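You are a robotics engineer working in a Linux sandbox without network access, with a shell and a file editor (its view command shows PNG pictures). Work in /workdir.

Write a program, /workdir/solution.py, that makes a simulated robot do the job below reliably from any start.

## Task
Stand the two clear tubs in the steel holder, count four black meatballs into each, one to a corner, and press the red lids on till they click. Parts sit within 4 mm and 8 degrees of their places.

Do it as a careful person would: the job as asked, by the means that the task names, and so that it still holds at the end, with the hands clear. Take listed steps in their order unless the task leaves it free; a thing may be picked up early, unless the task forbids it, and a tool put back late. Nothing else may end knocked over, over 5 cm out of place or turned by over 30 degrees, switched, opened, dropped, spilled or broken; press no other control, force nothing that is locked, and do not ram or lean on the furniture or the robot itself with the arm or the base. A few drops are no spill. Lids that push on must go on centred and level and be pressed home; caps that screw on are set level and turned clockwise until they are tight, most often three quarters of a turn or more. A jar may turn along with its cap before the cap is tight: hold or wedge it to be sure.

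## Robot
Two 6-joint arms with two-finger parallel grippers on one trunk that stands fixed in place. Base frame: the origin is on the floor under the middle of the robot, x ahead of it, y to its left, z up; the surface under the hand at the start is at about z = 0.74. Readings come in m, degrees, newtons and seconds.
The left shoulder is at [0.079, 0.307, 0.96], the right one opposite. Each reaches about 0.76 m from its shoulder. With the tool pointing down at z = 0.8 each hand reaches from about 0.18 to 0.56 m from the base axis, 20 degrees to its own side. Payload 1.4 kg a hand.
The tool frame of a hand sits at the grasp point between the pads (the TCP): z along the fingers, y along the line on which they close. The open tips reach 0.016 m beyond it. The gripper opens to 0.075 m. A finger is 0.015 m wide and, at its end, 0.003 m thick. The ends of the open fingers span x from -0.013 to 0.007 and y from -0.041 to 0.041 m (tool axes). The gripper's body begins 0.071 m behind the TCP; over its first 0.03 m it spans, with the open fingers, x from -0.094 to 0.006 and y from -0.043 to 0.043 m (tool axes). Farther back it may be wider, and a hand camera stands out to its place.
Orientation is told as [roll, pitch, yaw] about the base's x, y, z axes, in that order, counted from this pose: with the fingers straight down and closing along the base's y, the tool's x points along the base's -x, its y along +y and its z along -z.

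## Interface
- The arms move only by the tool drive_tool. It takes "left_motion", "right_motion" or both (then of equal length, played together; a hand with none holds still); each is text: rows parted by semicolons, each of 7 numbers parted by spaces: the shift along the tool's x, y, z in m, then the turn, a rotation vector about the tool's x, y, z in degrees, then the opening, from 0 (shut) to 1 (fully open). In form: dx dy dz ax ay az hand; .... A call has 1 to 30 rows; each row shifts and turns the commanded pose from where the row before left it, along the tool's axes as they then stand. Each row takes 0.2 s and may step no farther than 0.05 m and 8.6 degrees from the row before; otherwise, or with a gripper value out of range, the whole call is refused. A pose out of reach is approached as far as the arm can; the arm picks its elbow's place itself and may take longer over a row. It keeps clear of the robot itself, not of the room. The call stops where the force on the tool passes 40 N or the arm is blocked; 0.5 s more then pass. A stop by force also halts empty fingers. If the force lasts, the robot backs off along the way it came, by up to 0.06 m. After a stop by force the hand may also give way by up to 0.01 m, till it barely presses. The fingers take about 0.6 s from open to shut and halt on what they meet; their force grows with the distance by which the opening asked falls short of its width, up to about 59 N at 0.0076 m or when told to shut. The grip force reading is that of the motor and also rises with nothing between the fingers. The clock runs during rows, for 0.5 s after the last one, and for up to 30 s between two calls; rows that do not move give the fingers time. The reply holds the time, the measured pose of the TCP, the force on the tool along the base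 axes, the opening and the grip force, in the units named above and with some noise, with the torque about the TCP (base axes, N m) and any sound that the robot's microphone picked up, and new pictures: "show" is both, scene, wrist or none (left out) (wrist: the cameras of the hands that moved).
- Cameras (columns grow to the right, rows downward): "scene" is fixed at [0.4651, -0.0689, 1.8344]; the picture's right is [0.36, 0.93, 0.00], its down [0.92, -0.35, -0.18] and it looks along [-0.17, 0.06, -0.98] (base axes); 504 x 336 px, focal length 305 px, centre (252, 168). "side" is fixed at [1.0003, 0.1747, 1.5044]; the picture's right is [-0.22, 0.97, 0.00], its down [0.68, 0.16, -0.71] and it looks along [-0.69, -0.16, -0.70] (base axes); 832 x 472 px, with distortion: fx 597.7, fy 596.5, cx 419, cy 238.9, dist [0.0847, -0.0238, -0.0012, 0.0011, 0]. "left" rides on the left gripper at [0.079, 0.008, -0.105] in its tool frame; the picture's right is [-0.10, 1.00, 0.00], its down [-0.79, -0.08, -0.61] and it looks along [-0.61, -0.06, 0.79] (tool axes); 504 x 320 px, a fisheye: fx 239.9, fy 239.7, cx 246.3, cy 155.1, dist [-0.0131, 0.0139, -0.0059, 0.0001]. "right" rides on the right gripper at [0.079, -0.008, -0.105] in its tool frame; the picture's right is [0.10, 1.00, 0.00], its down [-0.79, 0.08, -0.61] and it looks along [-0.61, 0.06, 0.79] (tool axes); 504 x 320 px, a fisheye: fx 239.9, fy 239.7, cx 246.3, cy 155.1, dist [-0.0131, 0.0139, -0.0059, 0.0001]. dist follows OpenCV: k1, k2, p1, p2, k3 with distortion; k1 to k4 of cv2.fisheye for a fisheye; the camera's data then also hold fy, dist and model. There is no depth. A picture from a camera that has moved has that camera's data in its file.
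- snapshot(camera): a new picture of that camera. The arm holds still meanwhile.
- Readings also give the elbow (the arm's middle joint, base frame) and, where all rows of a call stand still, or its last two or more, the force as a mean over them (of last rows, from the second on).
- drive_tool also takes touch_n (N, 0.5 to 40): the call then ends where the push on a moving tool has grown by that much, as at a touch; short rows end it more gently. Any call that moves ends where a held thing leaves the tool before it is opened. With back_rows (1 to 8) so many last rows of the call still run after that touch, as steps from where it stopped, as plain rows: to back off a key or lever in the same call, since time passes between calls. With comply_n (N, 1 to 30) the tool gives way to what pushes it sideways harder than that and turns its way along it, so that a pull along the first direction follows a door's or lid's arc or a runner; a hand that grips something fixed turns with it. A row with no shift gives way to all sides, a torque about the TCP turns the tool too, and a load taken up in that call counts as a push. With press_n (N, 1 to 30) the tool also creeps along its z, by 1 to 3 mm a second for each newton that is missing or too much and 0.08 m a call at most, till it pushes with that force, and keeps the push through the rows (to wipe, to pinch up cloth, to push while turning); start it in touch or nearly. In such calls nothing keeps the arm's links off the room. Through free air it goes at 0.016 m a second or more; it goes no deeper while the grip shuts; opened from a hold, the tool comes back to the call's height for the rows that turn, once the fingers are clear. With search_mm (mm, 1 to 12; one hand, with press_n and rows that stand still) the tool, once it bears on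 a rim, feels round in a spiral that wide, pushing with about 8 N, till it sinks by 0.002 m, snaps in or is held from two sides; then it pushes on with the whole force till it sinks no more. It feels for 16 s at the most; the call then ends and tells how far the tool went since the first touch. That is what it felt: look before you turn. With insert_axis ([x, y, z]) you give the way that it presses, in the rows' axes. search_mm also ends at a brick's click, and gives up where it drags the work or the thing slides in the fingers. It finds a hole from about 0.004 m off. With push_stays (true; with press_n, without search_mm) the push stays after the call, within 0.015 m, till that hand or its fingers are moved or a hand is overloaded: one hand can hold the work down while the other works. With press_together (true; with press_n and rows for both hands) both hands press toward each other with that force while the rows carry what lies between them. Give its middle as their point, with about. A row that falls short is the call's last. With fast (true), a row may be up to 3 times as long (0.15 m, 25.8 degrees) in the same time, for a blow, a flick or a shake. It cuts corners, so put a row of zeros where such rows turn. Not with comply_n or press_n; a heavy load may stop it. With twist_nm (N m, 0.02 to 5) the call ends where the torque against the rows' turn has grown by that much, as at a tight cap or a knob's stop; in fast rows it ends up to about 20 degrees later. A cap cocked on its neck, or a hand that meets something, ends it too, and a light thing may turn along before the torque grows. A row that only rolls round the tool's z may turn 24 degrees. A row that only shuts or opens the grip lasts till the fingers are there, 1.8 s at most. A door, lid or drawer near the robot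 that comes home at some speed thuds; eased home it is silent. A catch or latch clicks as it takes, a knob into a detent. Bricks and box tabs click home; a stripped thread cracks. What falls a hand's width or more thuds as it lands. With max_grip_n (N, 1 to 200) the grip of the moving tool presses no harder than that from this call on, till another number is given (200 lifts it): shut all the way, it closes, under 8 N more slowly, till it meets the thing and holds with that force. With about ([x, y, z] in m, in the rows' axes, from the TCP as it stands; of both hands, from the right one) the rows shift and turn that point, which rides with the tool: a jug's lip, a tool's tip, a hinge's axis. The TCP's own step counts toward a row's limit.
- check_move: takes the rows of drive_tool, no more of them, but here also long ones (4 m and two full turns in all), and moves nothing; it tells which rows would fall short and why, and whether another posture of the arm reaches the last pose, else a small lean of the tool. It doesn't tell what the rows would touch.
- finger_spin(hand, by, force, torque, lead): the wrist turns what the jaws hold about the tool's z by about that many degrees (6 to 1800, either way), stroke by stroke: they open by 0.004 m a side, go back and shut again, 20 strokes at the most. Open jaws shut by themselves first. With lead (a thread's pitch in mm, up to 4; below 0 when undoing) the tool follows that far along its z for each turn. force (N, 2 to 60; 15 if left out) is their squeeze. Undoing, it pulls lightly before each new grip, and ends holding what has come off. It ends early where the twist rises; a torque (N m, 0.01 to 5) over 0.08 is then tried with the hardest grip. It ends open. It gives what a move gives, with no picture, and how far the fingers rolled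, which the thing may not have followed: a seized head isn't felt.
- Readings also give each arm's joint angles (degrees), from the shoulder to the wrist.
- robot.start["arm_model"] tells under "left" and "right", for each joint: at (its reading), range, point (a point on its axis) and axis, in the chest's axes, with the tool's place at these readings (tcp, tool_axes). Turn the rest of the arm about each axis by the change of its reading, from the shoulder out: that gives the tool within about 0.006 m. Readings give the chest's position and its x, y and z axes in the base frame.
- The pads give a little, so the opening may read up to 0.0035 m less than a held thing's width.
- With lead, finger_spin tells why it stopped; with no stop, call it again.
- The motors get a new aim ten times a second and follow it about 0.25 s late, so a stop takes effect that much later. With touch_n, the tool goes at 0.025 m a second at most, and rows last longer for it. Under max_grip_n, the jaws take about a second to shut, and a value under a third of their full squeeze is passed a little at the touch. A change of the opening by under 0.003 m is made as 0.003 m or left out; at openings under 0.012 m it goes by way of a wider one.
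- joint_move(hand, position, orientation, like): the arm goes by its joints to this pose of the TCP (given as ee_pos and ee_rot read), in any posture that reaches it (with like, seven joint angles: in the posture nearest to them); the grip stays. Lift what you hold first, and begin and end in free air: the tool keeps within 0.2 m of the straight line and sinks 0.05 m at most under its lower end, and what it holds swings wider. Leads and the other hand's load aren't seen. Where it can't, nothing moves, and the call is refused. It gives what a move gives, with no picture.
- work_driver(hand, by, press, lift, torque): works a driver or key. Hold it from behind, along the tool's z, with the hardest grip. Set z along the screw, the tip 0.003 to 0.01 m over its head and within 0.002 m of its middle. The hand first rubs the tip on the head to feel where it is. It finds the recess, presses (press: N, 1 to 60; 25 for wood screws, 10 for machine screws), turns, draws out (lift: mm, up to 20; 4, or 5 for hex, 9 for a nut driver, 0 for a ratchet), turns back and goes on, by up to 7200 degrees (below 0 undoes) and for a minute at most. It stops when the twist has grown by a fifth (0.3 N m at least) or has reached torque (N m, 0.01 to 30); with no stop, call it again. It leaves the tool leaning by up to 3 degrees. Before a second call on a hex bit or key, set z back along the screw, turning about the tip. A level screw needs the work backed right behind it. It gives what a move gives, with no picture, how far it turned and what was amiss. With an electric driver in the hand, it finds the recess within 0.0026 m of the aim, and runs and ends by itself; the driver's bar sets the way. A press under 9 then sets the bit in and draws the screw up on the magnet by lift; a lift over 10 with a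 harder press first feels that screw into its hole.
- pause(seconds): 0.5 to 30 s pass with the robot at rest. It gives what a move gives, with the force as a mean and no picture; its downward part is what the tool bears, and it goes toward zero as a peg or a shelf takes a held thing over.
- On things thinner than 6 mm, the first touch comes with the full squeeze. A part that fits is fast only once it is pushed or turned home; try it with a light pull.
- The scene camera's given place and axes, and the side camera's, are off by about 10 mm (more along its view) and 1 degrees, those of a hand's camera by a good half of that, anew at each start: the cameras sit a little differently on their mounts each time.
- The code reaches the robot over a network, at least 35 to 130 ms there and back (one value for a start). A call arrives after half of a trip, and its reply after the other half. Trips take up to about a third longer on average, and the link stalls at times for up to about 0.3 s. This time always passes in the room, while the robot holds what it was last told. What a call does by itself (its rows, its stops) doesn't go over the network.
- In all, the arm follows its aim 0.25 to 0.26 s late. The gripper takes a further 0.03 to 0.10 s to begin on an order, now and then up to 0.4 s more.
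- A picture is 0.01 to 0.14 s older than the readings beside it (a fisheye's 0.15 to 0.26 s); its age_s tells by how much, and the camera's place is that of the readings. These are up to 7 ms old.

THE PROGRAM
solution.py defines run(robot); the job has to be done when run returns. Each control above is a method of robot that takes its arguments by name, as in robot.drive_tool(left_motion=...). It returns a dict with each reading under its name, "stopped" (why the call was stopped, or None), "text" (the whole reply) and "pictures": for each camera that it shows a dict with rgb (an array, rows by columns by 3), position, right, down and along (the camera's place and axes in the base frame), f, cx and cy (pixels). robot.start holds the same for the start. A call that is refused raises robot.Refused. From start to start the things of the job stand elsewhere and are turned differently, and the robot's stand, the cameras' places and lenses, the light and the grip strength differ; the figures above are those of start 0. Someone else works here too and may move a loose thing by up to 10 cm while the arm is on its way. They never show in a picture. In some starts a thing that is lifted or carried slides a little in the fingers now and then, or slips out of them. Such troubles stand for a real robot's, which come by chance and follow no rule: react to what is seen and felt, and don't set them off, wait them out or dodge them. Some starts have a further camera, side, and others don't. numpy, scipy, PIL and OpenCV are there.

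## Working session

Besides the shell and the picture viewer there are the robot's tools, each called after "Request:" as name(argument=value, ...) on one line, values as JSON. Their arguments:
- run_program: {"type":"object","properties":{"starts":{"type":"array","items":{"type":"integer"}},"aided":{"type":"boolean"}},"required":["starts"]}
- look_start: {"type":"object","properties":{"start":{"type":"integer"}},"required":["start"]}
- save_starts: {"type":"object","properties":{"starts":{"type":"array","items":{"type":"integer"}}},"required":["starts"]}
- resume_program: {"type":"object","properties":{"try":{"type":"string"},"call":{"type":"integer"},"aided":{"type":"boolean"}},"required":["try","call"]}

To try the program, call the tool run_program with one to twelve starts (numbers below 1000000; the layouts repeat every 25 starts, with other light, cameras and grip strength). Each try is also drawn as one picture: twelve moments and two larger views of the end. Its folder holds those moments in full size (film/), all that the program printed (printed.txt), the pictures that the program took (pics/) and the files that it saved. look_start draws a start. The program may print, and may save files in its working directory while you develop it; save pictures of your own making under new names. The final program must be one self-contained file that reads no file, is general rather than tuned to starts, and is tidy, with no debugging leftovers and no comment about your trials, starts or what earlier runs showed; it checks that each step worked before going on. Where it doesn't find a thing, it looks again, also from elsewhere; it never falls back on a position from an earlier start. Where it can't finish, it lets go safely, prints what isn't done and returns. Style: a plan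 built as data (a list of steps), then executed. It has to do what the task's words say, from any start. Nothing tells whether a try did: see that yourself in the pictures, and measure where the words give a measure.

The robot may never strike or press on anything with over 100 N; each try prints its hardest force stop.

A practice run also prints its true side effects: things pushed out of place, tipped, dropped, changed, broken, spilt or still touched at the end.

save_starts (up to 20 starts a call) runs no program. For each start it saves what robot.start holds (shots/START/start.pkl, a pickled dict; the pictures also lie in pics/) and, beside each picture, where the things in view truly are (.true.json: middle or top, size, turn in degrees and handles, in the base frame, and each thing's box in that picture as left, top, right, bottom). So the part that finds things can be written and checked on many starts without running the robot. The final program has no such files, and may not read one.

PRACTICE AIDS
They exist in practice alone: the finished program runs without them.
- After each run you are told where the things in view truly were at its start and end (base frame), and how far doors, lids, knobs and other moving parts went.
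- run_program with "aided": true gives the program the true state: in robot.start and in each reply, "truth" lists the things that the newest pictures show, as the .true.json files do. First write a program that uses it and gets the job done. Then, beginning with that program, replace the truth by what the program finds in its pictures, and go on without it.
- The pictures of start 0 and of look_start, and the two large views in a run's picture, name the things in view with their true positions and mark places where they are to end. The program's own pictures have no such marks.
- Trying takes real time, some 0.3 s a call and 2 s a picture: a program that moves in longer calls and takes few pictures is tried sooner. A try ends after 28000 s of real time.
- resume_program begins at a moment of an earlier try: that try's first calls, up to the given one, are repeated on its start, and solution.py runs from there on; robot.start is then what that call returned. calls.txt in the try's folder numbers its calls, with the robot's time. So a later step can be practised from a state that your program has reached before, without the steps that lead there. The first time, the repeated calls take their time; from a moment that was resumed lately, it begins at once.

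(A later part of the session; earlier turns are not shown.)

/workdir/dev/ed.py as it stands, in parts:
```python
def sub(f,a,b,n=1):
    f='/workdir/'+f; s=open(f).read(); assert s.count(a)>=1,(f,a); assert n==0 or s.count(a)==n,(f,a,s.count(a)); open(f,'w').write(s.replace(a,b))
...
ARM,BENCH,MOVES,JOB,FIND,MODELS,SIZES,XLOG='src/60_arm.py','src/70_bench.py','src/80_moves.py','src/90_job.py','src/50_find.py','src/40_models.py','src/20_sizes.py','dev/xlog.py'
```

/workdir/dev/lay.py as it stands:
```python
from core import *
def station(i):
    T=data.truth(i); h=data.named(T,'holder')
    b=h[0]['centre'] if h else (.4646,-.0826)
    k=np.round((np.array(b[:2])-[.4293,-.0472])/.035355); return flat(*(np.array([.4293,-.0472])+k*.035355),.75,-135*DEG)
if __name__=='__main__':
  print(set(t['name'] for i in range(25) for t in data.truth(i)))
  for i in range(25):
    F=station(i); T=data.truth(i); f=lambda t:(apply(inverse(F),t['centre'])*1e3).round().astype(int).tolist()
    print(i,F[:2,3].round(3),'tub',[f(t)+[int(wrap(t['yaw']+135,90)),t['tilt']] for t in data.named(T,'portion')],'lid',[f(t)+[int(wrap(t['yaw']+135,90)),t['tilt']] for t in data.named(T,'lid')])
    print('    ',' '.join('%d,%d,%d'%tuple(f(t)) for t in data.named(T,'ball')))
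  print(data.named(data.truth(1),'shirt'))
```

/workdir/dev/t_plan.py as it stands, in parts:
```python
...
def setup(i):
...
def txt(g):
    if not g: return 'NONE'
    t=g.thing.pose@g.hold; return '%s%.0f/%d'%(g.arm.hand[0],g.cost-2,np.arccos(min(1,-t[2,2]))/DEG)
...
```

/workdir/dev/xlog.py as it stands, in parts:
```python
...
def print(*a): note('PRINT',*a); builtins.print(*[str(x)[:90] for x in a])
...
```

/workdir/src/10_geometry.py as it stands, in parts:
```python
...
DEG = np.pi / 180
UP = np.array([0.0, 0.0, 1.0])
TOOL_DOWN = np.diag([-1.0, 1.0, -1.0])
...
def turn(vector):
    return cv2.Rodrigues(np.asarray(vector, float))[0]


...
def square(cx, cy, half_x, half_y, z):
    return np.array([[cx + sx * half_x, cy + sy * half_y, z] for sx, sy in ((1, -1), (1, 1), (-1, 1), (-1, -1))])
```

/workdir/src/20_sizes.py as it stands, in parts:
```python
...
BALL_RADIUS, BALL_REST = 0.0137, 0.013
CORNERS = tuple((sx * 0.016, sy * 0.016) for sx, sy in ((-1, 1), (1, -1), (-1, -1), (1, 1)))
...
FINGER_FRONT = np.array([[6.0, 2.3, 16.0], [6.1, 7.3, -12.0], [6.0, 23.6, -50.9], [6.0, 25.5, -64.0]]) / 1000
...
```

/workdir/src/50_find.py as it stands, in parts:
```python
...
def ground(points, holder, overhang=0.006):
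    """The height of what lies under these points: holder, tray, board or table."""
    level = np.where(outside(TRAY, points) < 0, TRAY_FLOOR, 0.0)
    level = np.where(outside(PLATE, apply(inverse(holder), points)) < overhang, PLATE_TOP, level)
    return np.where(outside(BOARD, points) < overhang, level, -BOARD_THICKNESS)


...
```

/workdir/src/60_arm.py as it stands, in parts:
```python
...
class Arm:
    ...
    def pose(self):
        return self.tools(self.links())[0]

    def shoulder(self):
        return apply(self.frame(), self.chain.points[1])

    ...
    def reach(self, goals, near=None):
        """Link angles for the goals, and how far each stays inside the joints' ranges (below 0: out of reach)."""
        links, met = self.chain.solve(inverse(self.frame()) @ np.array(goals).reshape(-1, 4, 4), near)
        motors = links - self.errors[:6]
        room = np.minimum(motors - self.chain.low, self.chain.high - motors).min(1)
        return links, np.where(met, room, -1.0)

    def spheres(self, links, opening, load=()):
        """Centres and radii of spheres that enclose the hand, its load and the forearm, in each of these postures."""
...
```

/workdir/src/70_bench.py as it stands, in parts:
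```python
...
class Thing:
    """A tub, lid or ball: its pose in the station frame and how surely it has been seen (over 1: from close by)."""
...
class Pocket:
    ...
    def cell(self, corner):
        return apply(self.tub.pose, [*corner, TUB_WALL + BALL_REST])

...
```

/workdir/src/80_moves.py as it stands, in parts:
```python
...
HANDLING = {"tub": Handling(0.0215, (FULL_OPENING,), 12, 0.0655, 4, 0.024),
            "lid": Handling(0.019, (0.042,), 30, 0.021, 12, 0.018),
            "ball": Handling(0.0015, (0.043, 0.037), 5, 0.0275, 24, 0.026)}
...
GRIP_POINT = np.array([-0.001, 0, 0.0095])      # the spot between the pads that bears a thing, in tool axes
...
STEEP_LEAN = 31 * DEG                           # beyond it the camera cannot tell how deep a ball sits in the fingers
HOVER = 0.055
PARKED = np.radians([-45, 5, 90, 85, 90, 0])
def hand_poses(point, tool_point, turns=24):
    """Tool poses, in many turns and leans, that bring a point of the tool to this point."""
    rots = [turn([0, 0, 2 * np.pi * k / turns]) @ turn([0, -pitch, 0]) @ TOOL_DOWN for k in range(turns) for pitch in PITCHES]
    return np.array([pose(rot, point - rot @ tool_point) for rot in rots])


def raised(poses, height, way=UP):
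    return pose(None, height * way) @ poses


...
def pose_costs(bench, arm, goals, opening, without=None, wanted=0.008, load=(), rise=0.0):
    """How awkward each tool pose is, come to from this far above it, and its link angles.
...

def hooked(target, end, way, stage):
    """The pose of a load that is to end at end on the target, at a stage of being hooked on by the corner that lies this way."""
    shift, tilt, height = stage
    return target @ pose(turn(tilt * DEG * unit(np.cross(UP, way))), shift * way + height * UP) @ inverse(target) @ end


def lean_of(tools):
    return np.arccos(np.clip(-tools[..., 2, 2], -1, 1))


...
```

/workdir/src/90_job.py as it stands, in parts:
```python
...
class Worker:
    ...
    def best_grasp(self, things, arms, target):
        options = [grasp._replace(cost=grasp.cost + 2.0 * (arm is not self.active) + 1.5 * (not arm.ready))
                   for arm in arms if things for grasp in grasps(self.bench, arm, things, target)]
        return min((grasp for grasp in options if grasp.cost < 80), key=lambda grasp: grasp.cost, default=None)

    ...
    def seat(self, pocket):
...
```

View /tmp/show.png

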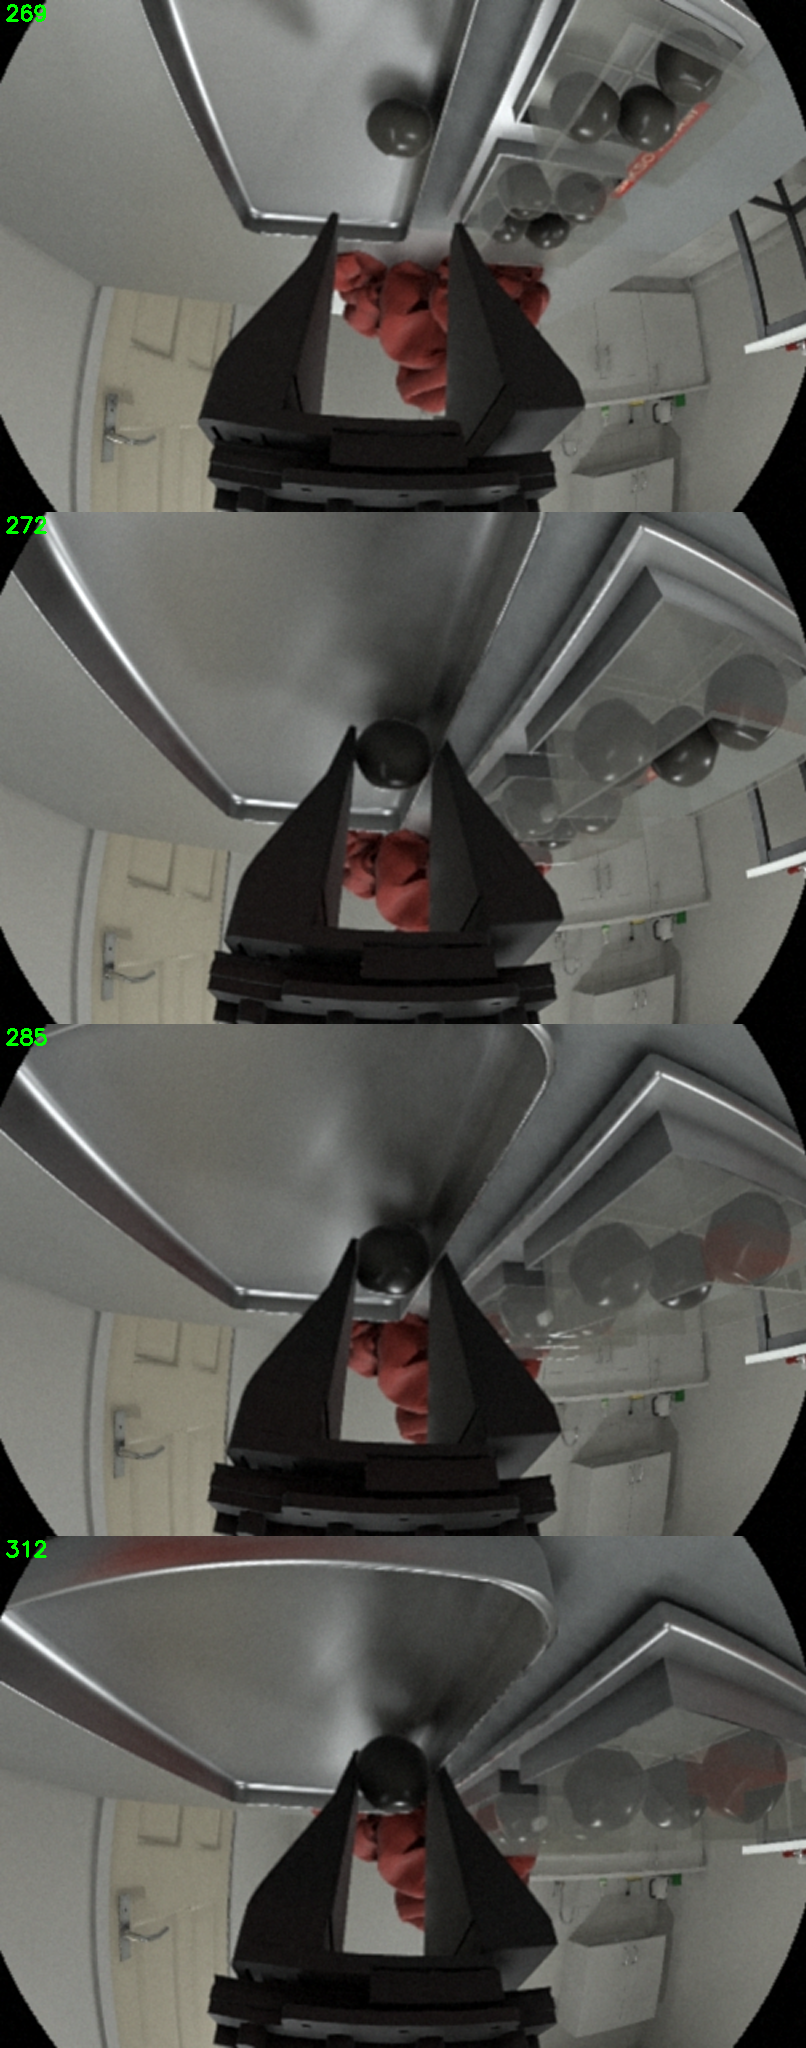

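```bash
cd /workdir/dev; cat t_plan.py core.py; grep -h "grasp.*ball \[-[0-9], 9[0-9]" ../runs/01[0-4]_start1[13][38]/notes.txt | head; cat ../src/50_find.py
```

```text
from core import *
from lay import station
def setup(i):
    class R: start=data.start(i)
    W=Worker(R); F=station(i); B=W.bench=Bench(F)
    for a in W.arms: a.station=F; a.angles=PARKED.copy(); a.ready=True
    for t in data.truth(i):
        for k,n,dz in(('tub','portion',.0168),('lid','lid',.0123),('ball','ball',0)):
            if n in t['name']:
                c=apply(inverse(F),t['centre']); B.loose.append(Thing(k,flat(*c[:2],c[2]-dz,0 if k=='ball' else (t['yaw']+135)*DEG),2))
    return W,B
def txt(g):
    if not g: return 'NONE'
    t=g.thing.pose@g.hold; return '%s%.0f/%d'%(g.arm.hand[0],g.cost-2,np.arccos(min(1,-t[2,2]))/DEG)
if __name__=='__main__':
  for i in map(int,sys.argv[1:]):
    W,B=setup(i); out=[]
    for p in B.pockets:
        g=W.best_grasp([t for t in B.loose if t.kind=='tub'],W.arms,B.seat(p)); out.append(txt(g)); B.loose.remove(g.thing if g else [t for t in B.loose if t.kind=='tub'][0]); p.tub=Thing('tub',B.seat(p),2)
    out.append('|')
    for p in B.pockets:
        for c in CORNERS:
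            g=W.best_grasp([t for t in B.loose if t.kind=='ball'],W.arms,pose(None,p.cell(c))); out.append(txt(g))
            if g: B.loose.remove(g.thing)
    out.append('|')
    for p in B.pockets:
        g=W.best_grasp([t for t in B.loose if t.kind=='lid'],W.arms,p.rim()); out.append(txt(g))
        if g: B.loose.remove(g.thing); p.lid=Thing('lid',p.rim(),2)
    print(i,*out,flush=True)
import glob as _g, pickle, sys
for _f in sorted(_g.glob('/workdir/src/[0-9]*.py')): exec(compile(open(_f).read(),_f,'exec'))
import geo, data
from geo import save, load
np.set_printoptions(precision=2,suppress=True,linewidth=200)
U=np.array([1e3,1e3,1e3,57.3,57.3,57.3])
def tool_of(r,h): return geo.tool(r,h)
def overlay(view,edges,seen,s=2,im=None,col=(0,255,0),gamma=1):
    if im is None: im=cv2.resize((255*(view.rgb/255)**gamma).astype(np.uint8),None,fx=s,fy=s,interpolation=cv2.INTER_CUBIC)
    for e in edges:
        uv=view.pixels(apply(seen,np.linspace(e.a,e.b,max(3,int(np.linalg.norm(np.subtract(e.a,e.b))/.006)))))
        for u in np.clip(uv,-50,2000): cv2.circle(im,(int(((u[0]+.5)*s-.5)*16),int(((u[1]+.5)*s-.5)*16)),12,col,-1,cv2.LINE_AA,4)
    return im
def bundle(items,make,par,psig,iters=5,tries=20):
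    """items: dict(view,seen,doubt,boxes,mask,...); make(par,item,eye)->edges"""
    par0=par.copy()
    for it in range(iters):
        H=np.diag(1/psig**2); g=(par0-par)/psig**2; sup=[]; rs=[]; G={}
        for I in items:
            v=I['view']; m=I.get('mask',v.free); bx=I['boxes'](par) if 'boxes' in I else ()
            f=fit_edges(v,lambda eye:make(par,I,eye),I['seen'],I['doubt'],bx,m,tries); I['fit']=f
            if f.count<6 or f.support<I.get('min',.3): continue
            sup.append(f.support)
            eye=inverse(f.pose)[:3,3]; E=make(par,I,eye); pc,ow=cut_up(v,E,f.pose,bx,m)
            J,wh,st=edge_peaks(v,E,pc,ow,f.pose,np.eye(6)*1e-12,m)
            bl=1.5 if it<iters-2 else .8
            mt=12*st*np.exp(-.5*(wh/bl)**2); sh=mt/(1+mt.sum(1,keepdims=True)); w=sh.sum(1)/.5*np.array([E[o].weight for o in ow]); r=(sh*wh).sum(1)/(sh.sum(1)+1e-9); rs.append(r[w>.8])
            fr=np.array([np.linalg.norm(p[3]-E[o].a)/np.linalg.norm(np.subtract(E[o].b,E[o].a)) for p,o in zip(pc,ow)])
            K=np.zeros((len(ow),len(par)))
            for k in range(len(par)):
                q=par.copy();q[k]+=1e-5; E2=make(q,I,eye)
                if len(E2)!=len(E): continue
                d=np.array([E2[o].a+t*np.subtract(E2[o].b,E2[o].a) for o,t in zip(ow,fr)])-pc[:,3]
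                K[:,k]=(J[:,:3]*d).sum(1)/1e-5
            r=r+J@six_of(inverse(I['seen'])@f.pose)
            Z=G.setdefault(I.get('group',id(I)),[np.linalg.inv(I['doubt']),0,0])
            Z[0]=Z[0]+J.T@(J*w[:,None]); Z[1]=Z[1]+J.T@(K*w[:,None]); Z[2]=Z[2]+J.T@(w*r)
            H+=K.T@(K*w[:,None]); g+=K.T@(w*r)
        for A,B,a in G.values(): H-=B.T@np.linalg.solve(A,B); g-=B.T@np.linalg.solve(A,a)
        par=par+np.linalg.solve(H,g)
        print(it,len(sup),'support %.2f'%np.mean(sup),'rms %.2f'%np.concatenate(rs).std())
    return par,np.sqrt(np.diag(np.linalg.inv(H)))
def cached():
    out=pickle.load(open('/workdir/dev/views.pkl','rb'))
    for I in out:
        v=I['view']=View(I['pic']); v.pose=I['pose']; v.doubt=spread(.0007,.0007,.2,.2); v.free=gripper_mask(v,I['mount'],I['opening'])
    return out
def crop(view,at,half=.06,size=400,im=None,s=1,stretch=False):
    c=view.project(np.array(at)); r=int(half*view.focal[0]/np.linalg.norm(view.eye-at)*1.15)
    im=view.rgb if im is None else im; k=size/(2*r*s)
    M=np.array([[k,0,size/2-k*((c[0]+.5)*s-.5)],[0,k,size/2-k*((c[1]+.5)*s-.5)]]); o=cv2.warpAffine(im.astype(np.float32),M,(size,size),flags=cv2.INTER_CUBIC)
    if stretch: lo,hi=np.percentile(o[o>0],[25,99]) if (o>0).any() else (0,1); o=(o-lo)/(hi-lo)*200+30
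    return np.clip(o,0,255).astype(np.uint8)
def fixed(cam=None):
    out=[I for I in pickle.load(open('/workdir/dev/fixed.pkl','rb')) if cam in(None,I['cam'])]
    for I in out: v=I['view']=View(I['pic']); v.pose=I['pose']; v.doubt=spread(.0015,.001,.2,.2); v.free=I['free'].astype(np.float32)
    return out
[155] grasp right ball [-4, 92, 14] cost 7.0 open 43 lean 27 yaw -90
[169] grasp right ball [-3, 92, 14] cost 35.0 open 43 lean 27 yaw -90
[172] grasp right ball [-4, 93, 14] cost 37.6 open 43 lean 27 yaw -90
# ---------------------------------------------------------------- finding things in a picture

def red_mask(view, level=0.35):
    return (view.red > level * view.light) & (view.red > 14) & (view.free > 0)


def label_ends(view, z):
    """The pixels at both ends of each red patch that has about the shape of the holder's label at height z."""
    patches, count = ndimage.label(ndimage.binary_closing(red_mask(view, 0.15), np.ones((3, 3))))
    found = []
    for index in np.flatnonzero(np.bincount(patches.ravel())[1:] > 25) + 1:
        spots = view.on_plane(view.grid[patches == index], z)
        corners = cv2.boxPoints(cv2.minAreaRect(spots[:, :2].astype(np.float32)))
        sides = np.linalg.norm(corners - np.roll(corners, -1, 0), axis=1)
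        corners = np.roll(corners, -sides[:2].argmin(), 0)
        if 0.7 < sides.max() / (2 * LABEL[2]) < 1.35 and 0.35 < sides.min() / (2 * LABEL[3]) < 1.9:
            found.append(view.project([[*corners[:2].mean(0), z], [*corners[2:].mean(0), z]]))
    return found


def pin_to_label(view, seen, doubt, ends):
    """The holder's pose in the camera's frame, its doubt and the surprise, once the label's ends lie at these pixels."""
    points = np.array([[LABEL[0] + side * LABEL[2], LABEL[1], PLATE_TOP] for side in (1, -1)])
    motion = np.zeros(6)
    for _ in range(4):
        uv = [view.pixels(apply(seen @ nudge(motion + 1e-5 * d), points)).ravel() for d in np.eye(7, 6, -1)]
        slope = (np.array(uv[1:]) - uv[0]).T / 1e-5
        gain = doubt @ slope.T @ np.linalg.inv(slope @ doubt @ slope.T + 2.5 ** 2 * np.eye(4))
        motion = gain @ (ends.ravel() - uv[0] + slope @ motion)
    return seen @ nudge(motion), doubt - gain @ slope @ doubt, motion @ np.linalg.solve(doubt, motion)


def mount_doubt(view):
    """The doubt of a fixed camera's pose as it is told, as that of a small motion of the base frame."""
    about = carry_over(view.pose)
    return about @ spread(0.008, 0.02, 1.1, 1.1) @ about.T


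def doubt_at(view, where):
    """The doubt of the view's pose, as that of a small motion of a thing that it shows."""
    back = carry_over(inverse(where))
    return back @ view.doubt @ back.T


def find_holder(view, level, model):
    """The pose of the holder, standing at this level, and the fit of the model round it; None where it isn't seen."""
    found = []
    for ends in label_ends(view, level + PLATE_TOP):
        for pair in (ends, ends[::-1]):
            first, second = view.on_plane(pair, level + PLATE_TOP)
            guess = flat(*(first + second)[:2] / 2, level, np.arctan2(*(first - second)[1::-1])) @ flat(0, -LABEL[1], 0)
            doubt = doubt_at(view, guess) + spread(0.008, 0.001, 0.1, 5)
            seen, doubt, _ = pin_to_label(view, inverse(view.pose) @ guess, doubt, pair)
            fit = fit_edges(view, model, seen, doubt, holder_boxes(), tries=150)
            if fit.count > 15 and fit.support > 0.55:
                found.append((flat(*view.on_plane(view.pixels(fit.pose[:3, 3]), level), yaw_of(view.pose @ fit.pose)), fit))
    return max(found, key=lambda pair: pair[1].score, default=None)


def outside(place, points):
    """How far points lie outside a rectangle; below 0 inside."""
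    over = np.abs(np.asarray(points)[..., :2] - place[:2]) - place[2:]
    return np.linalg.norm(np.maximum(over, 0), axis=-1) + np.minimum(over.max(-1), 0)


def ground(points, holder, overhang=0.006):
    """The height of what lies under these points: holder, tray, board or table."""
    level = np.where(outside(TRAY, points) < 0, TRAY_FLOOR, 0.0)
    level = np.where(outside(PLATE, apply(inverse(holder), points)) < overhang, PLATE_TOP, level)
    return np.where(outside(BOARD, points) < overhang, level, -BOARD_THICKNESS)


def askew(seat):
    """(pose, doubt) of each way in which a tub may hang in a pocket with one side on the rim."""
    rise = POCKET_RIM - PLATE_TOP
    tip, doubt = turn([0, -rise / (2 * TUB_HALF), 0]), np.diag((tolerance(0.001, 0.0005, 0.7, 1.2) * [2, 1, 1, 1, 1, 1]) ** 2)
    return [(side @ pose(tip, (shift, 0, rise / 2)), doubt) for side in quarters(seat) for shift in (0.004, 0.009)]


def resting(where, half, holder):
    """(pose, doubt) of each way in which a square thing may lie at about this place.

    It lies level, or askew on the holder or the tray, or tipped over the board's edge.
    """
    middle, out = where[:3, 3], outside(BOARD, where[:3, 3])
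    level, doubt = flat(*middle[:2], ground(middle, holder, 0.015), yaw_of(where)), spread(0.005, 0.0007, 0.5, 4)
    ways, corners = [(level, doubt)], apply(level, square(0, 0, half, half, 0))
    if min(outside(PLATE, apply(inverse(holder), corners)).min(), outside(TRAY, corners).min()) < -0.003:
        ways.append((flat(*middle[:2], 0.013, yaw_of(where)), spread(0.006, 0.005, 8, 5)))
    if not -0.012 < out < 1.5 * half:
        return ways
    axis = (np.abs(middle[:2] - BOARD[:2]) - BOARD[2:]).argmax()
    outward = np.eye(3)[axis] * np.sign(middle[axis] - BOARD[axis])
    edge = np.r_[middle[:2], 0] - out * outward
    beyond = ((corners - edge) @ outward).max()
    tip = turn(np.cross(UP, outward) * np.arcsin(BOARD_THICKNESS / max(beyond, 0.025)))
    return ways + [(pose(tip, edge - tip @ edge) @ flat(*middle[:2], 0, yaw_of(where)), doubt)]


def field(region, step, yaw=0.0, z=0.0):
    """A square grid of points over a region (x, y, half size); the first index runs along its own x."""
    ticks = np.arange(-region[2], region[2], step)
    return apply(flat(*region[:2], z, yaw), np.stack(np.meshgrid(ticks, ticks, [0], indexing="ij"), -1)[:, :, 0])


def peaks(score, least):
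    return np.argwhere((score == ndimage.maximum_filter(score, 5)) & (score > least))


def distance(first, second):
    return np.linalg.norm(first[:2, 3] - second[:2, 3])


def thin_out(found, apart):
    """The best of (score, pose) pairs, no two of them nearer than apart."""
    kept = []
    for score, where in sorted(found, key=lambda pair: -pair[0])[:400]:
        if all(distance(where, other) > apart for _, other in kept):
            kept.append((score, where))
    return kept


def across(ways):
    """Two unit vectors square to each of these directions."""
    first = unit(np.cross(ways, [0.6, 0.8, 0.01]))
    return first, np.cross(unit(ways), first)


def ball_spokes(view, centres, count):
    """For a ball at each of these points: its middle in the picture, and the ways from there to its outline."""
    local = apply(inverse(view.pose), centres)
    middle = view.pixels(local)[..., None, :]
    first, second = (view.pixels(local + BALL_RADIUS * way)[..., None, :] - middle for way in across(local))
    angles = np.arange(count)[:, None] * 2 * np.pi / count
    return middle, np.cos(angles) * first + np.sin(angles) * second


def ball_score(view, centres):
    """How well a dark, olive disc of a ball's size shows at each of these points, up to 1."""
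    middle, spokes = ball_spokes(view, centres, 14)
    channels = cv2.GaussianBlur(np.dstack([np.log(view.value + 8), view.tint, view.red / (view.light + 15)]), (0, 0), 0.6)
    core, inner, outer = (view.sample(channels, middle + share * spokes) for share in (0.4, 0.72, 1.27))
    clear = view.sample(view.free, middle + 1.27 * spokes) > 0.99
    contrast = np.tanh((outer[..., 0] - np.maximum(inner[..., 0], np.median(core[..., 0], -1)[..., None])) / 0.35)
    outline = (contrast * clear).sum(-1) / np.maximum(clear.sum(-1), 10)
    olive = np.median(np.concatenate([core[..., 1], inner[..., 1]], -1), -1)
    colour = 6 * np.clip(olive - np.median(outer[..., 1], -1), -0.01, 0.045) + 3 * np.clip(olive, -0.02, 0.03) - 0.36
    return outline + colour - 3 * np.maximum(np.median(core[..., 2], -1) - 0.1, 0)


def circle_score(view, centres):
    """How much of a ball's outline shows as a crisp, round edge at each of these points. Unlike a disc, shadows have none."""
    middle, spokes = ball_spokes(view, centres, 28)
    slopes = np.dstack([ndimage.gaussian_filter(np.log(view.value + 8), 0.9, order=order) for order in ((0, 1), (1, 0))])
    out, crisp = unit(spokes), 0
    for share in (0.95, 1, 1.05):
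        slope = view.sample(slopes, middle + share * spokes)
        outward, sideways = (slope * out).sum(-1), np.abs(slope[..., 0] * out[..., 1] - slope[..., 1] * out[..., 0])
        crisp = np.maximum(crisp, np.tanh((np.maximum(outward, -outward / 2) - 2 * sideways) / 0.05))
    clear = view.sample(view.free, middle + 1.1 * spokes) > 0.99
    return (crisp * clear).sum(-1) / np.maximum(clear.sum(-1), 20)


def near_ball(view, centres):
    """The score of a ball at each of these points in a close view."""
    return circle_score(view, centres) + 0.2 * ball_score(view, centres)


def best_ball(view, centre, within, score=ball_score):
    """The best score of a ball within so much of this centre, and where it is."""
    spots = field((*centre[:2], within + 1e-4), within / 6, z=centre[2]).reshape(-1, 3)
    scores = score(view, spots)
    share = np.exp((scores - scores.max()) / 0.03)
    return scores.max(), pose(None, share @ spots / share.sum())


def trace_ball(view, centre, holder):
    """The score and pose of the loose ball whose outline a close view shows best round this centre."""
    spots = field((*centre[:2], 0.02), 0.0013).reshape(-1, 3)
    spots = spots[np.abs(outside(BOARD, spots) - 0.006) > 0.004]
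    spots[:, 2] = ground(spots, holder) + BALL_REST
    return best_ball(view, spots[near_ball(view, spots).argmax()], 0.002, near_ball)


def steadied(eye, seen, known):
    """Where a ball lies that is seen at one point and was known at another: a level view tells little of how far off it is."""
    ray = unit(seen - eye)
    level = unit(ray * [1, 1, 0])
    beyond = (known - seen) @ level
    return seen + level * beyond / (1 + (1.4 * ray[2] / (ray @ level)) ** 2) / (1 + (beyond / 0.016) ** 4)


def slid_ball(view, centre, sideways):
    """Where a ball between the fingers has got to: it stays at this centre unless it shows clearly better nearby."""
    aside, up = np.meshgrid(np.linspace(-0.004, 0.004, 13), np.linspace(-0.012, 0.004, 17))
    spots = np.r_[[centre], centre + np.outer(aside, sideways) + np.outer(up, UP)]
    unlikely = np.r_[0, 0.15 + 0.03 * ((aside / 0.002) ** 2 + (up / 0.005) ** 2).ravel()]
    return spots[(circle_score(view, spots) - unlikely).argmax()]


def find_balls(views, region, holder):
    """(score, pose) of what looks like a ball lying in the region."""
    spots, found = field(region, 0.003), []
    spots[..., 2] = ground(spots, holder) + BALL_REST
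    for view in views:
        wanted = view.sees(spots) & (np.abs(outside(BOARD, spots) - 0.006) > 0.003)
        score = np.zeros(wanted.shape)
        score[wanted] = ball_score(view, spots[wanted]) if wanted.any() else 0
        steep = -unit(spots - view.eye)[..., 2]
        for i, j in peaks(score, 0.3):
            best, where = best_ball(view, spots[i, j], 0.003)
            found.append((best - 0.5 * max(0.8 - steep[i, j], 0) * (len(views) > 1), where))
    return thin_out([pair for pair in found if pair[0] > 0.35], 0.005)


def tub_score(view, region, yaw, step):
    """How much each point of the turned field looks like the middle of an upright tub turned by yaw."""
    half, length, total = round(TUB_HALF / step), int(0.052 / step) | 1, 0
    plain = view.free * (cv2.dilate(red_mask(view, 0.25).astype(np.float32), np.ones((5, 5))) == 0)
    both = cv2.GaussianBlur(np.dstack([view.tint, np.log(view.light + 16)]), (0, 0), 0.7)
    levels = [view.project(field(region, step, yaw, z)) for z in (0.001, TUB_HEIGHT)]
    layers = [(view.sample(both, pixels), view.sample(plain, pixels) > 0.99) for pixels in levels]
    ways = unit(field(region, step, yaw) - view.eye) @ turn([0, 0, yaw])

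    def lines(layer, axis, order, blur, usual, glare):
        """Faint steps or ridges across the axis, averaged along a wall's length."""
        image, clear = layer
        change = ndimage.gaussian_filter1d(image, blur, axis=axis, order=order) / usual
        change = np.tanh(change) / (1 + (change[..., 1:] / glare) ** 2) * ndimage.minimum_filter1d(clear, 5, axis=axis)[..., None]
        return ndimage.uniform_filter1d(change, length, axis=1 - axis)

    for axis in (0, 1):
        slopes = [lines(layer, axis, 1, 0.8, [0.003, 0.006], 12) for layer in layers]
        for side in (1, -1):
            low, high = (np.roll(side * slope, -side * half, axis) for slope in slopes)
            far = np.tanh(np.roll(side * ways[..., axis], -side * half, axis) / 0.1)[..., None]
            outer, inner = np.where(far > 0, high, low), np.abs(far) * np.where(far > 0, low, high)
            total = total - outer[..., 0] + 0.6 * inner[..., 0] + 0.5 * np.abs(outer[..., 1]) + 0.3 * np.abs(inner[..., 1])
        rib = lines(layers[0], axis, 2, 1.0, [0.0015, 0.003], 18)
        total = total - rib[..., 0] + np.abs(rib[..., 1])
    return total / 8


def lid_score(view, region, yaw, step):
    """How much each point of the turned field looks like the middle of a lid turned by yaw."""
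    pixels = view.project(field(region, step, yaw, LID_PLATE))
    red = view.sample(red_mask(view).astype(np.float32), pixels)
    free = view.sample(view.free, pixels)
    sizes = [int((2 * LID_HALF + more) / step) | 1 for more in (-0.004, 0.008, 0.022)]
    red_in, plain_in, plain_near, plain_far, free_near, free_far = (
        cv2.boxFilter(image, -1, (sizes[k],) * 2, normalize=False) / sizes[0] ** 2
        for image, k in ((red, 0), (free - red, 0), (free - red, 1), (free - red, 2), (free, 1), (free, 2)))
    ringed = (plain_far - plain_near) / np.maximum(free_far - free_near, 0.2)
    return (0.7 * np.minimum(red_in / 0.6, 1) + 0.3 * red_in) * (0.4 + 0.6 * ringed) - 2 * plain_in


def find_squares(views, region, score, least, step=0.002):
    """(score, pose) of the places and turns at which the score, taken over the views, peaks."""
    found, wide = [], (*region[:2], region[2] + 0.05)
    for yaw in np.arange(0, 90, 6) * DEG:
        spots = field(wide, step, yaw)
        weights = [cv2.blur(view.sees(spots).astype(np.float32), (35, 35)) for view in views]
        total = sum(score(view, wide, yaw, step) * weight for view, weight in zip(views, weights))
        total = total / np.maximum(sum(weights), 0.5) * (np.linalg.norm(spots[..., :2] - region[:2], axis=-1) < region[2])
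        found += [(total[i, j], flat(*spots[i, j], yaw)) for i, j in peaks(total, least)]
    return thin_out(found, 0.05)


def find(kind, views, region, holder):
    if kind == "ball":
        return find_balls(views, region, holder)
    return find_squares(views, region, *((tub_score, 0.4) if kind == "tub" else (lid_score, 0.6)))
```

```bash
cd /workdir/dev; cat > t_hard.py <<'E'
from t_plan import *
for i in map(int,sys.argv[1:]):
    W,B=setup(i); B.loose=[t for t in B.loose if t.kind!='tub']
    for p in B.pockets: p.tub=Thing('tub',B.seat(p),2)
    balls=[t for t in B.loose if t.kind=='ball']; rest=[t for t in B.loose if t.kind!='ball']; out=[]
    for b in balls:
        B.loose=rest+[b]
        g=W.best_grasp([b],W.arms,pose(None,B.pockets[1].cell(CORNERS[3])))
        d=min(np.linalg.norm((a.shoulder()-b.pose[:3,3])[:2]) for a in W.arms)
        if not g or g.cost>10: out.append('%s d%.3f %s'%((b.pose[:3,3]*1e3).round().astype(int).tolist(),d,txt(g)))
    print(i,' | '.join(out),flush=True)
E
export OMP_NUM_THREADS=1; (python t_hard.py $(seq 0 12) > /tmp/h1 & python t_hard.py $(seq 13 24) > /tmp/h2; wait); cat /tmp/h1 /tmp/h2
```

```text
0 [-160, 97, 2] d0.635 r13/41
1 [-87, 95, 14] d0.536 l11/35 | [-134, 220, 3] d0.629 r12/46
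2 [-103, 171, 14] d0.579 r46/35
3 
4 [-81, 217, 3] d0.566 r10/27
5 [-162, 201, 3] d0.626 r10/41
6 
7 [-129, 213, 3] d0.578 r9/35
8 [-172, 26, 1] d0.627 l11/46 | [-87, 153, 14] d0.605 r9/41
9 
10 [-128, 57, 13] d0.597 l13/50 | [-68, 219, 3] d0.628 r26/41 | [-89, 157, 14] d0.608 r10/41
11 [78, 164, 14] d0.504 r30/19 | [-75, 248, 1] d0.678 NONE | [-143, 212, 3] d0.724 NONE
12 [-164, 183, 1] d0.594 r9/35
13 [-14, 165, 14] d0.616 r32/41 | [-163, -8, 3] d0.596 l9/35 | [-6, 92, 14] d0.579 l25/46
14 
15 [-36, 101, 14] d0.537 r10/27 | [-67, 214, 3] d0.611 r56/41 | [-147, 208, 3] d0.680 NONE
16 [-66, 168, 14] d0.554 r9/19
17 [-82, 240, 1] d0.594 r9/35
18 
19 [-46, 92, 14] d0.496 r8/19
20 [-155, 182, 2] d0.645 r13/46
21 [-85, 237, 1] d0.622 r11/41
22 [-87, 153, 14] d0.579 r8/35
23 [-177, 129, 1] d0.673 NONE | [2, 91, 14] d0.497 r14/19 | [80, 172, 14] d0.485 r28/10 | [-92, 218, 3] d0.646 r53/46
24 
```

```bash
cd /workdir/dev; cat ed.py; cat > /tmp/e1.py <<'E'
from ed import *
sub(MOVES,'''def hooked(target, end, way, stage):''','''def hardship(bench, arm, ball, centre):
    """How hard the ball would be to take if it lay with its centre there."""
    handling = HANDLING["ball"]
    costs = pose_costs(bench, arm, hand_poses(centre + handling.height * UP, GRIP_POINT), handling.openings[-1], ball)[0]
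    return min(costs.min(), 50) + 400 * max(np.linalg.norm((centre - arm.shoulder())[:2]) - 0.56, 0)


def easier_way(bench, arm, ball):
    """The way in which the ball is free to roll to where it is easier to take; None if there is none."""
    centre = ball.pose[:3, 3]
    options = [(hardship(bench, arm, ball, centre) - 2, None)]
    for angle in np.arange(24) * np.pi / 12:
        way = np.array([np.cos(angle), np.sin(angle), 0])
        path = centre + np.outer(np.arange(7) * 0.005, way)
        gaps, levels = bench.gaps(path[:, None] + 0.004 * UP, BALL_RADIUS, ball)[0].min(1), ground(path, bench.holder)
        free = np.cumprod((gaps > min(gaps[0], 0.003) - 0.0004) & (levels == levels[0])).sum()
        if free > 4:
            options.append((hardship(bench, arm, ball, path[free - 1]), way))
    return min(options, key=lambda option: option[0])[1]


def crown_poses(arm, spot):
    """Tool poses with the lowest part of the shut fingertips at the spot. Rolled on its side, the hand reaches farthest."""
    outward = turn([0, 0, np.arctan2(*(spot - arm.shoulder())[1::-1])])
    rots = np.array([outward @ turn([0, 0, swing * DEG]) @ turn([0, -lean * DEG, 0]) @ TOOL_DOWN @ turn([0, 0, roll * DEG])
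                     for swing in (-12, 0, 12) for lean in (0, 20, 35, 45, 52, 56, 60, 63) for roll in range(-105, 106, 15)])
    tips = square(0, 0, FINGER_FRONT[0, 0], FINGER_FRONT[0, 1], FINGER_FRONT[0, 2]) @ rots.transpose(0, 2, 1)
    shares = np.exp(-tips[..., 2:] / 0.004)
    return np.array([pose(rot, spot - tip) for rot, tip in zip(rots, (tips * shares).sum(1) / shares.sum(1))])


def best_stroke(bench, arm, ball, way):
    """Cost, first tool pose (from the ball's centre) and length of the best stroke over the ball's crown that rolls it this way."""
    centre, options = ball.pose[:3, 3], []
    for first in np.radians([-25, -10, 5, 20]):
        goals = crown_poses(arm, centre + BALL_RADIUS * (np.sin(first) * way + np.cos(first) * UP))
        length = BALL_RADIUS * (ROLLED_TO - first + np.sin(ROLLED_TO) - np.sin(first))
        costs = sum(pose_costs(bench, arm, raised(goals, gone, way), 0, ball, 0.006)[0] for gone in (0, length)) - 1000 * length
        options.append((costs.min(), pose(None, -centre) @ goals[costs.argmin()], length))
    return min(options, key=lambda option: option[0])


def hooked(target, end, way, stage):''')
sub(MOVES,'''HOVER = 0.055''','''ROLLED_TO = 45 * DEG                            # how far past a ball's top the fingertips go as they roll it
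HOVER = 0.055''')
E
PYTHONPATH=. python /tmp/e1.py; cat > t_roll.py <<'E'
from t_plan import *
import time
for i in map(int,sys.argv[1:]):
    W,B=setup(i); B.loose=[t for t in B.loose if t.kind!='tub']
    for p in B.pockets: p.tub=Thing('tub',B.seat(p),2)
    balls=[t for t in B.loose if t.kind=='ball']; rest=[t for t in B.loose if t.kind!='ball']; out=[]
    for b in balls:
        B.loose=rest+[b]
        for n in range(14):
            t0=time.time()
            g=W.best_grasp([b],W.arms,pose(None,B.pockets[1].cell(CORNERS[3])))
            arm=min(W.arms,key=lambda a:np.linalg.norm((a.shoulder()-b.pose[:3,3])[:2])); d=np.linalg.norm((arm.shoulder()-b.pose[:3,3])[:2])
            if g and g.cost<20:
                if n: print('   ->',b.pose[:3,3]*1e3,txt(g))
                break
            way=easier_way(B,arm,b)
            if way is None: print(i,b.pose[:3,3]*1e3,txt(g),'no way'); break
            c,goal,L=best_stroke(B,arm,b,way); goal=b.pose@goal; l,room=arm.reach(goal)
            print(i,b.pose[:3,3]*1e3,'d%.3f'%d,txt(g),arm.hand[0],'way',way[:2],'cost %.0f len %.0f lean %.0f'%(c+1000*L,L*1e3,lean_of(goal)/DEG),(l[0]/DEG).round(),'gap %.1f'%(B.gaps(*arm.spheres(l,0),b)[0].min()*1e3),'%.1fs'%(time.time()-t0),flush=True)
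            if not np.isfinite(c): break
            b.pose=pose(None,way*L/2)@b.pose
E
export OMP_NUM_THREADS=1; (python t_roll.py 11 2 13 > /tmp/h1 & python t_roll.py 15 23 10 > /tmp/h2; wait); cat /tmp/h1 /tmp/h2
```

```text
def sub(f,a,b,n=1):
    f='/workdir/'+f; s=open(f).read(); assert s.count(a)>=1,(f,a); assert n==0 or s.count(a)==n,(f,a,s.count(a)); open(f,'w').write(s.replace(a,b))
def between(f,a,b,new):
    f='/workdir/'+f; s=open(f).read(); i=s.index(a); j=s.index(b,i) if b else len(s); open(f,'w').write(s[:i]+new+s[j:])
ARM,BENCH,MOVES,JOB,FIND,MODELS,SIZES,XLOG='src/60_arm.py','src/70_bench.py','src/80_moves.py','src/90_job.py','src/50_find.py','src/40_models.py','src/20_sizes.py','dev/xlog.py'
11 [ 78.15 164.4   14.  ] d0.504 r30/19 r way [-0.5  -0.87] cost 1 len 32 lean 0 [ 11.  67.  44.  69.  90. 101.] gap 13.8 7.8s
   -> [ 70.1  150.45  14.  ] r2/19
11 [-74.59 247.84   1.  ] d0.678 NONE r way [1. 0.] cost 7 len 32 lean 45 [ 13.  77.  46.  12.  87. 102.] gap 22.0 9.2s
11 [-58.48 247.84   1.  ] d0.664 r34/50 r way [1. 0.] cost 6 len 32 lean 45 [15. 73. 50. 12. 97. 82.] gap 22.2 6.9s
11 [-42.37 247.84   1.  ] d0.650 r18/46 r way [ 0.87 -0.5 ] cost 5 len 32 lean 35 [ 11.  76.  42.  28.  88. 102.] gap 22.2 7.2s
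   -> [-28.42 239.79   1.  ] r16/46
11 [-143.17  211.78    3.  ] d0.724 NONE r way [0.97 0.26] cost 18 len 32 lean 63 [ 21.  86.  38.  -6. 100.  80.] gap 5.1 5.0s
11 [-127.62  215.95    3.  ] d0.711 NONE r way [1. 0.] cost 12 len 32 lean 56 [ 22.  82.  41.   1.  81. -96.] gap 6.1 5.4s
11 [-111.51  215.95    3.  ] d0.697 NONE r way [1. 0.] cost 9 len 32 lean 52 [ 22.  78.  46.   4.  82. -96.] gap 6.8 5.0s
11 [-95.4  215.95   3.  ] d0.682 NONE r way [0.97 0.26] cost 7 len 32 lean 45 [ 16.  78.  43.  14.  87. 102.] gap 14.4 5.9s
11 [-79.84 220.12   3.  ] d0.670 NONE r way [0.97 0.26] cost 6 len 32 lean 45 [18. 73. 52. 11. 97. 98.] gap 16.7 6.8s
11 [-64.28 224.29   3.  ] d0.658 r30/46 r way [1. 0.] cost 6 len 32 lean 45 [17. 71. 54. 11. 97. 82.] gap 22.1 6.0s
   -> [-48.18 224.29   3.  ] r16/50
2 [-103.17  170.77   14.  ] d0.579 r46/35 r way [ 0.71 -0.71] cost 1 len 32 lean 20 [  24.   66.   50.   44.   91. -101.] gap 10.9 4.4s
   -> [-91.78 159.38  14.  ] r7/27
13 [-13.77 165.31  14.  ] d0.616 r32/41 r way [ 0.87 -0.5 ] cost 4 len 32 lean 35 [ 23.  65.  61.  21. 100. -91.] gap 14.9 5.3s
   -> [  0.18 157.26  14.  ] r10/35
13 [-6.   92.48 14.  ] d0.579 l25/46 r way [0.87 0.5 ] cost 1 len 32 lean 20 [20. 63. 54. 42. 92. 96.] gap 9.9 5.1s
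13 [  7.95 100.54  14.  ] d0.569 r23/35 r way [0.97 0.26] cost 1 len 32 lean 20 [18. 64. 52. 44. 92. 81.] gap 14.7 5.0s
   -> [ 23.51 104.71  14.  ] r6/27
15 [-66.6 213.9   3. ] d0.611 r56/41 r way [0.97 0.26] cost 4 len 32 lean 35 [ 24.  69.  53.  25. 101. -74.] gap 8.0 7.0s
15 [-51.04 218.07   3.  ] d0.599 r24/41 r way [1. 0.] cost 4 len 32 lean 35 [ 23.  66.  60.  21. 101. -74.] gap 10.7 6.5s
   -> [-34.94 218.07   3.  ] r17/35
15 [-146.51  207.54    3.  ] d0.680 NONE r way [0.87 0.5 ] cost 7 len 32 lean 45 [ 17.  77.  46.  12.  87. 102.] gap 15.0 5.5s
15 [-132.56  215.59    3.  ] d0.670 NONE r way [0.97 0.26] cost 6 len 32 lean 45 [18. 73. 52. 11. 98. 98.] gap 14.0 5.8s
15 [-117.    219.76    3.  ] d0.658 r48/50 r way [0.97 0.26] cost 6 len 32 lean 45 [17. 73. 48. 14. 98. 68.] gap 19.0 5.9s
   -> [-101.44  223.93    3.  ] r17/50
23 [-177.41  129.46    1.  ] d0.673 NONE r way [ 0.71 -0.71] cost 6 len 32 lean 45 [16. 74. 50. 12. 97. 97.] gap 18.1 6.2s
23 [-166.02  118.07    1.  ] d0.657 NONE r way [ 0.5  -0.87] cost 6 len 32 lean 45 [17. 72. 49. 14. 97. 67.] gap 19.3 6.9s
23 [-157.97  104.12    1.  ] d0.644 r45/46 r way [ 0.71 -0.71] cost 4 len 32 lean 35 [ 21.  73.  46.  27.  84. -99.] gap 17.7 6.9s
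23 [-146.58   92.73    1.  ] r38/41 no way
23 [ 79.97 171.88  14.  ] d0.485 r28/10 r way [-0.87 -0.5 ] cost 0 len 32 lean 0 [-5. 61. 56. 63. 90. 97.] gap 11.3 5.9s
   -> [ 66.02 163.83  14.  ] r4/19
23 [-91.85 217.85   3.  ] d0.646 r53/46 r way [0.97 0.26] cost 4 len 32 lean 35 [  13.   73.   47.   25.   92. -102.] gap 7.7 4.9s
23 [-76.29 222.01   3.  ] d0.636 r22/41 r way [1. 0.] cost 4 len 32 lean 35 [ 5. 70. 52. 24. 95. 98.] gap 20.8 5.4s
   -> [-60.19 222.01   3.  ] r13/41
10 [-67.81 219.26   3.  ] d0.628 r26/41 r way [0.97 0.26] cost 4 len 32 lean 35 [ 5. 69. 52. 25. 96. 83.] gap 17.7 4.2s
   -> [-52.25 223.43   3.  ] r12/41
```

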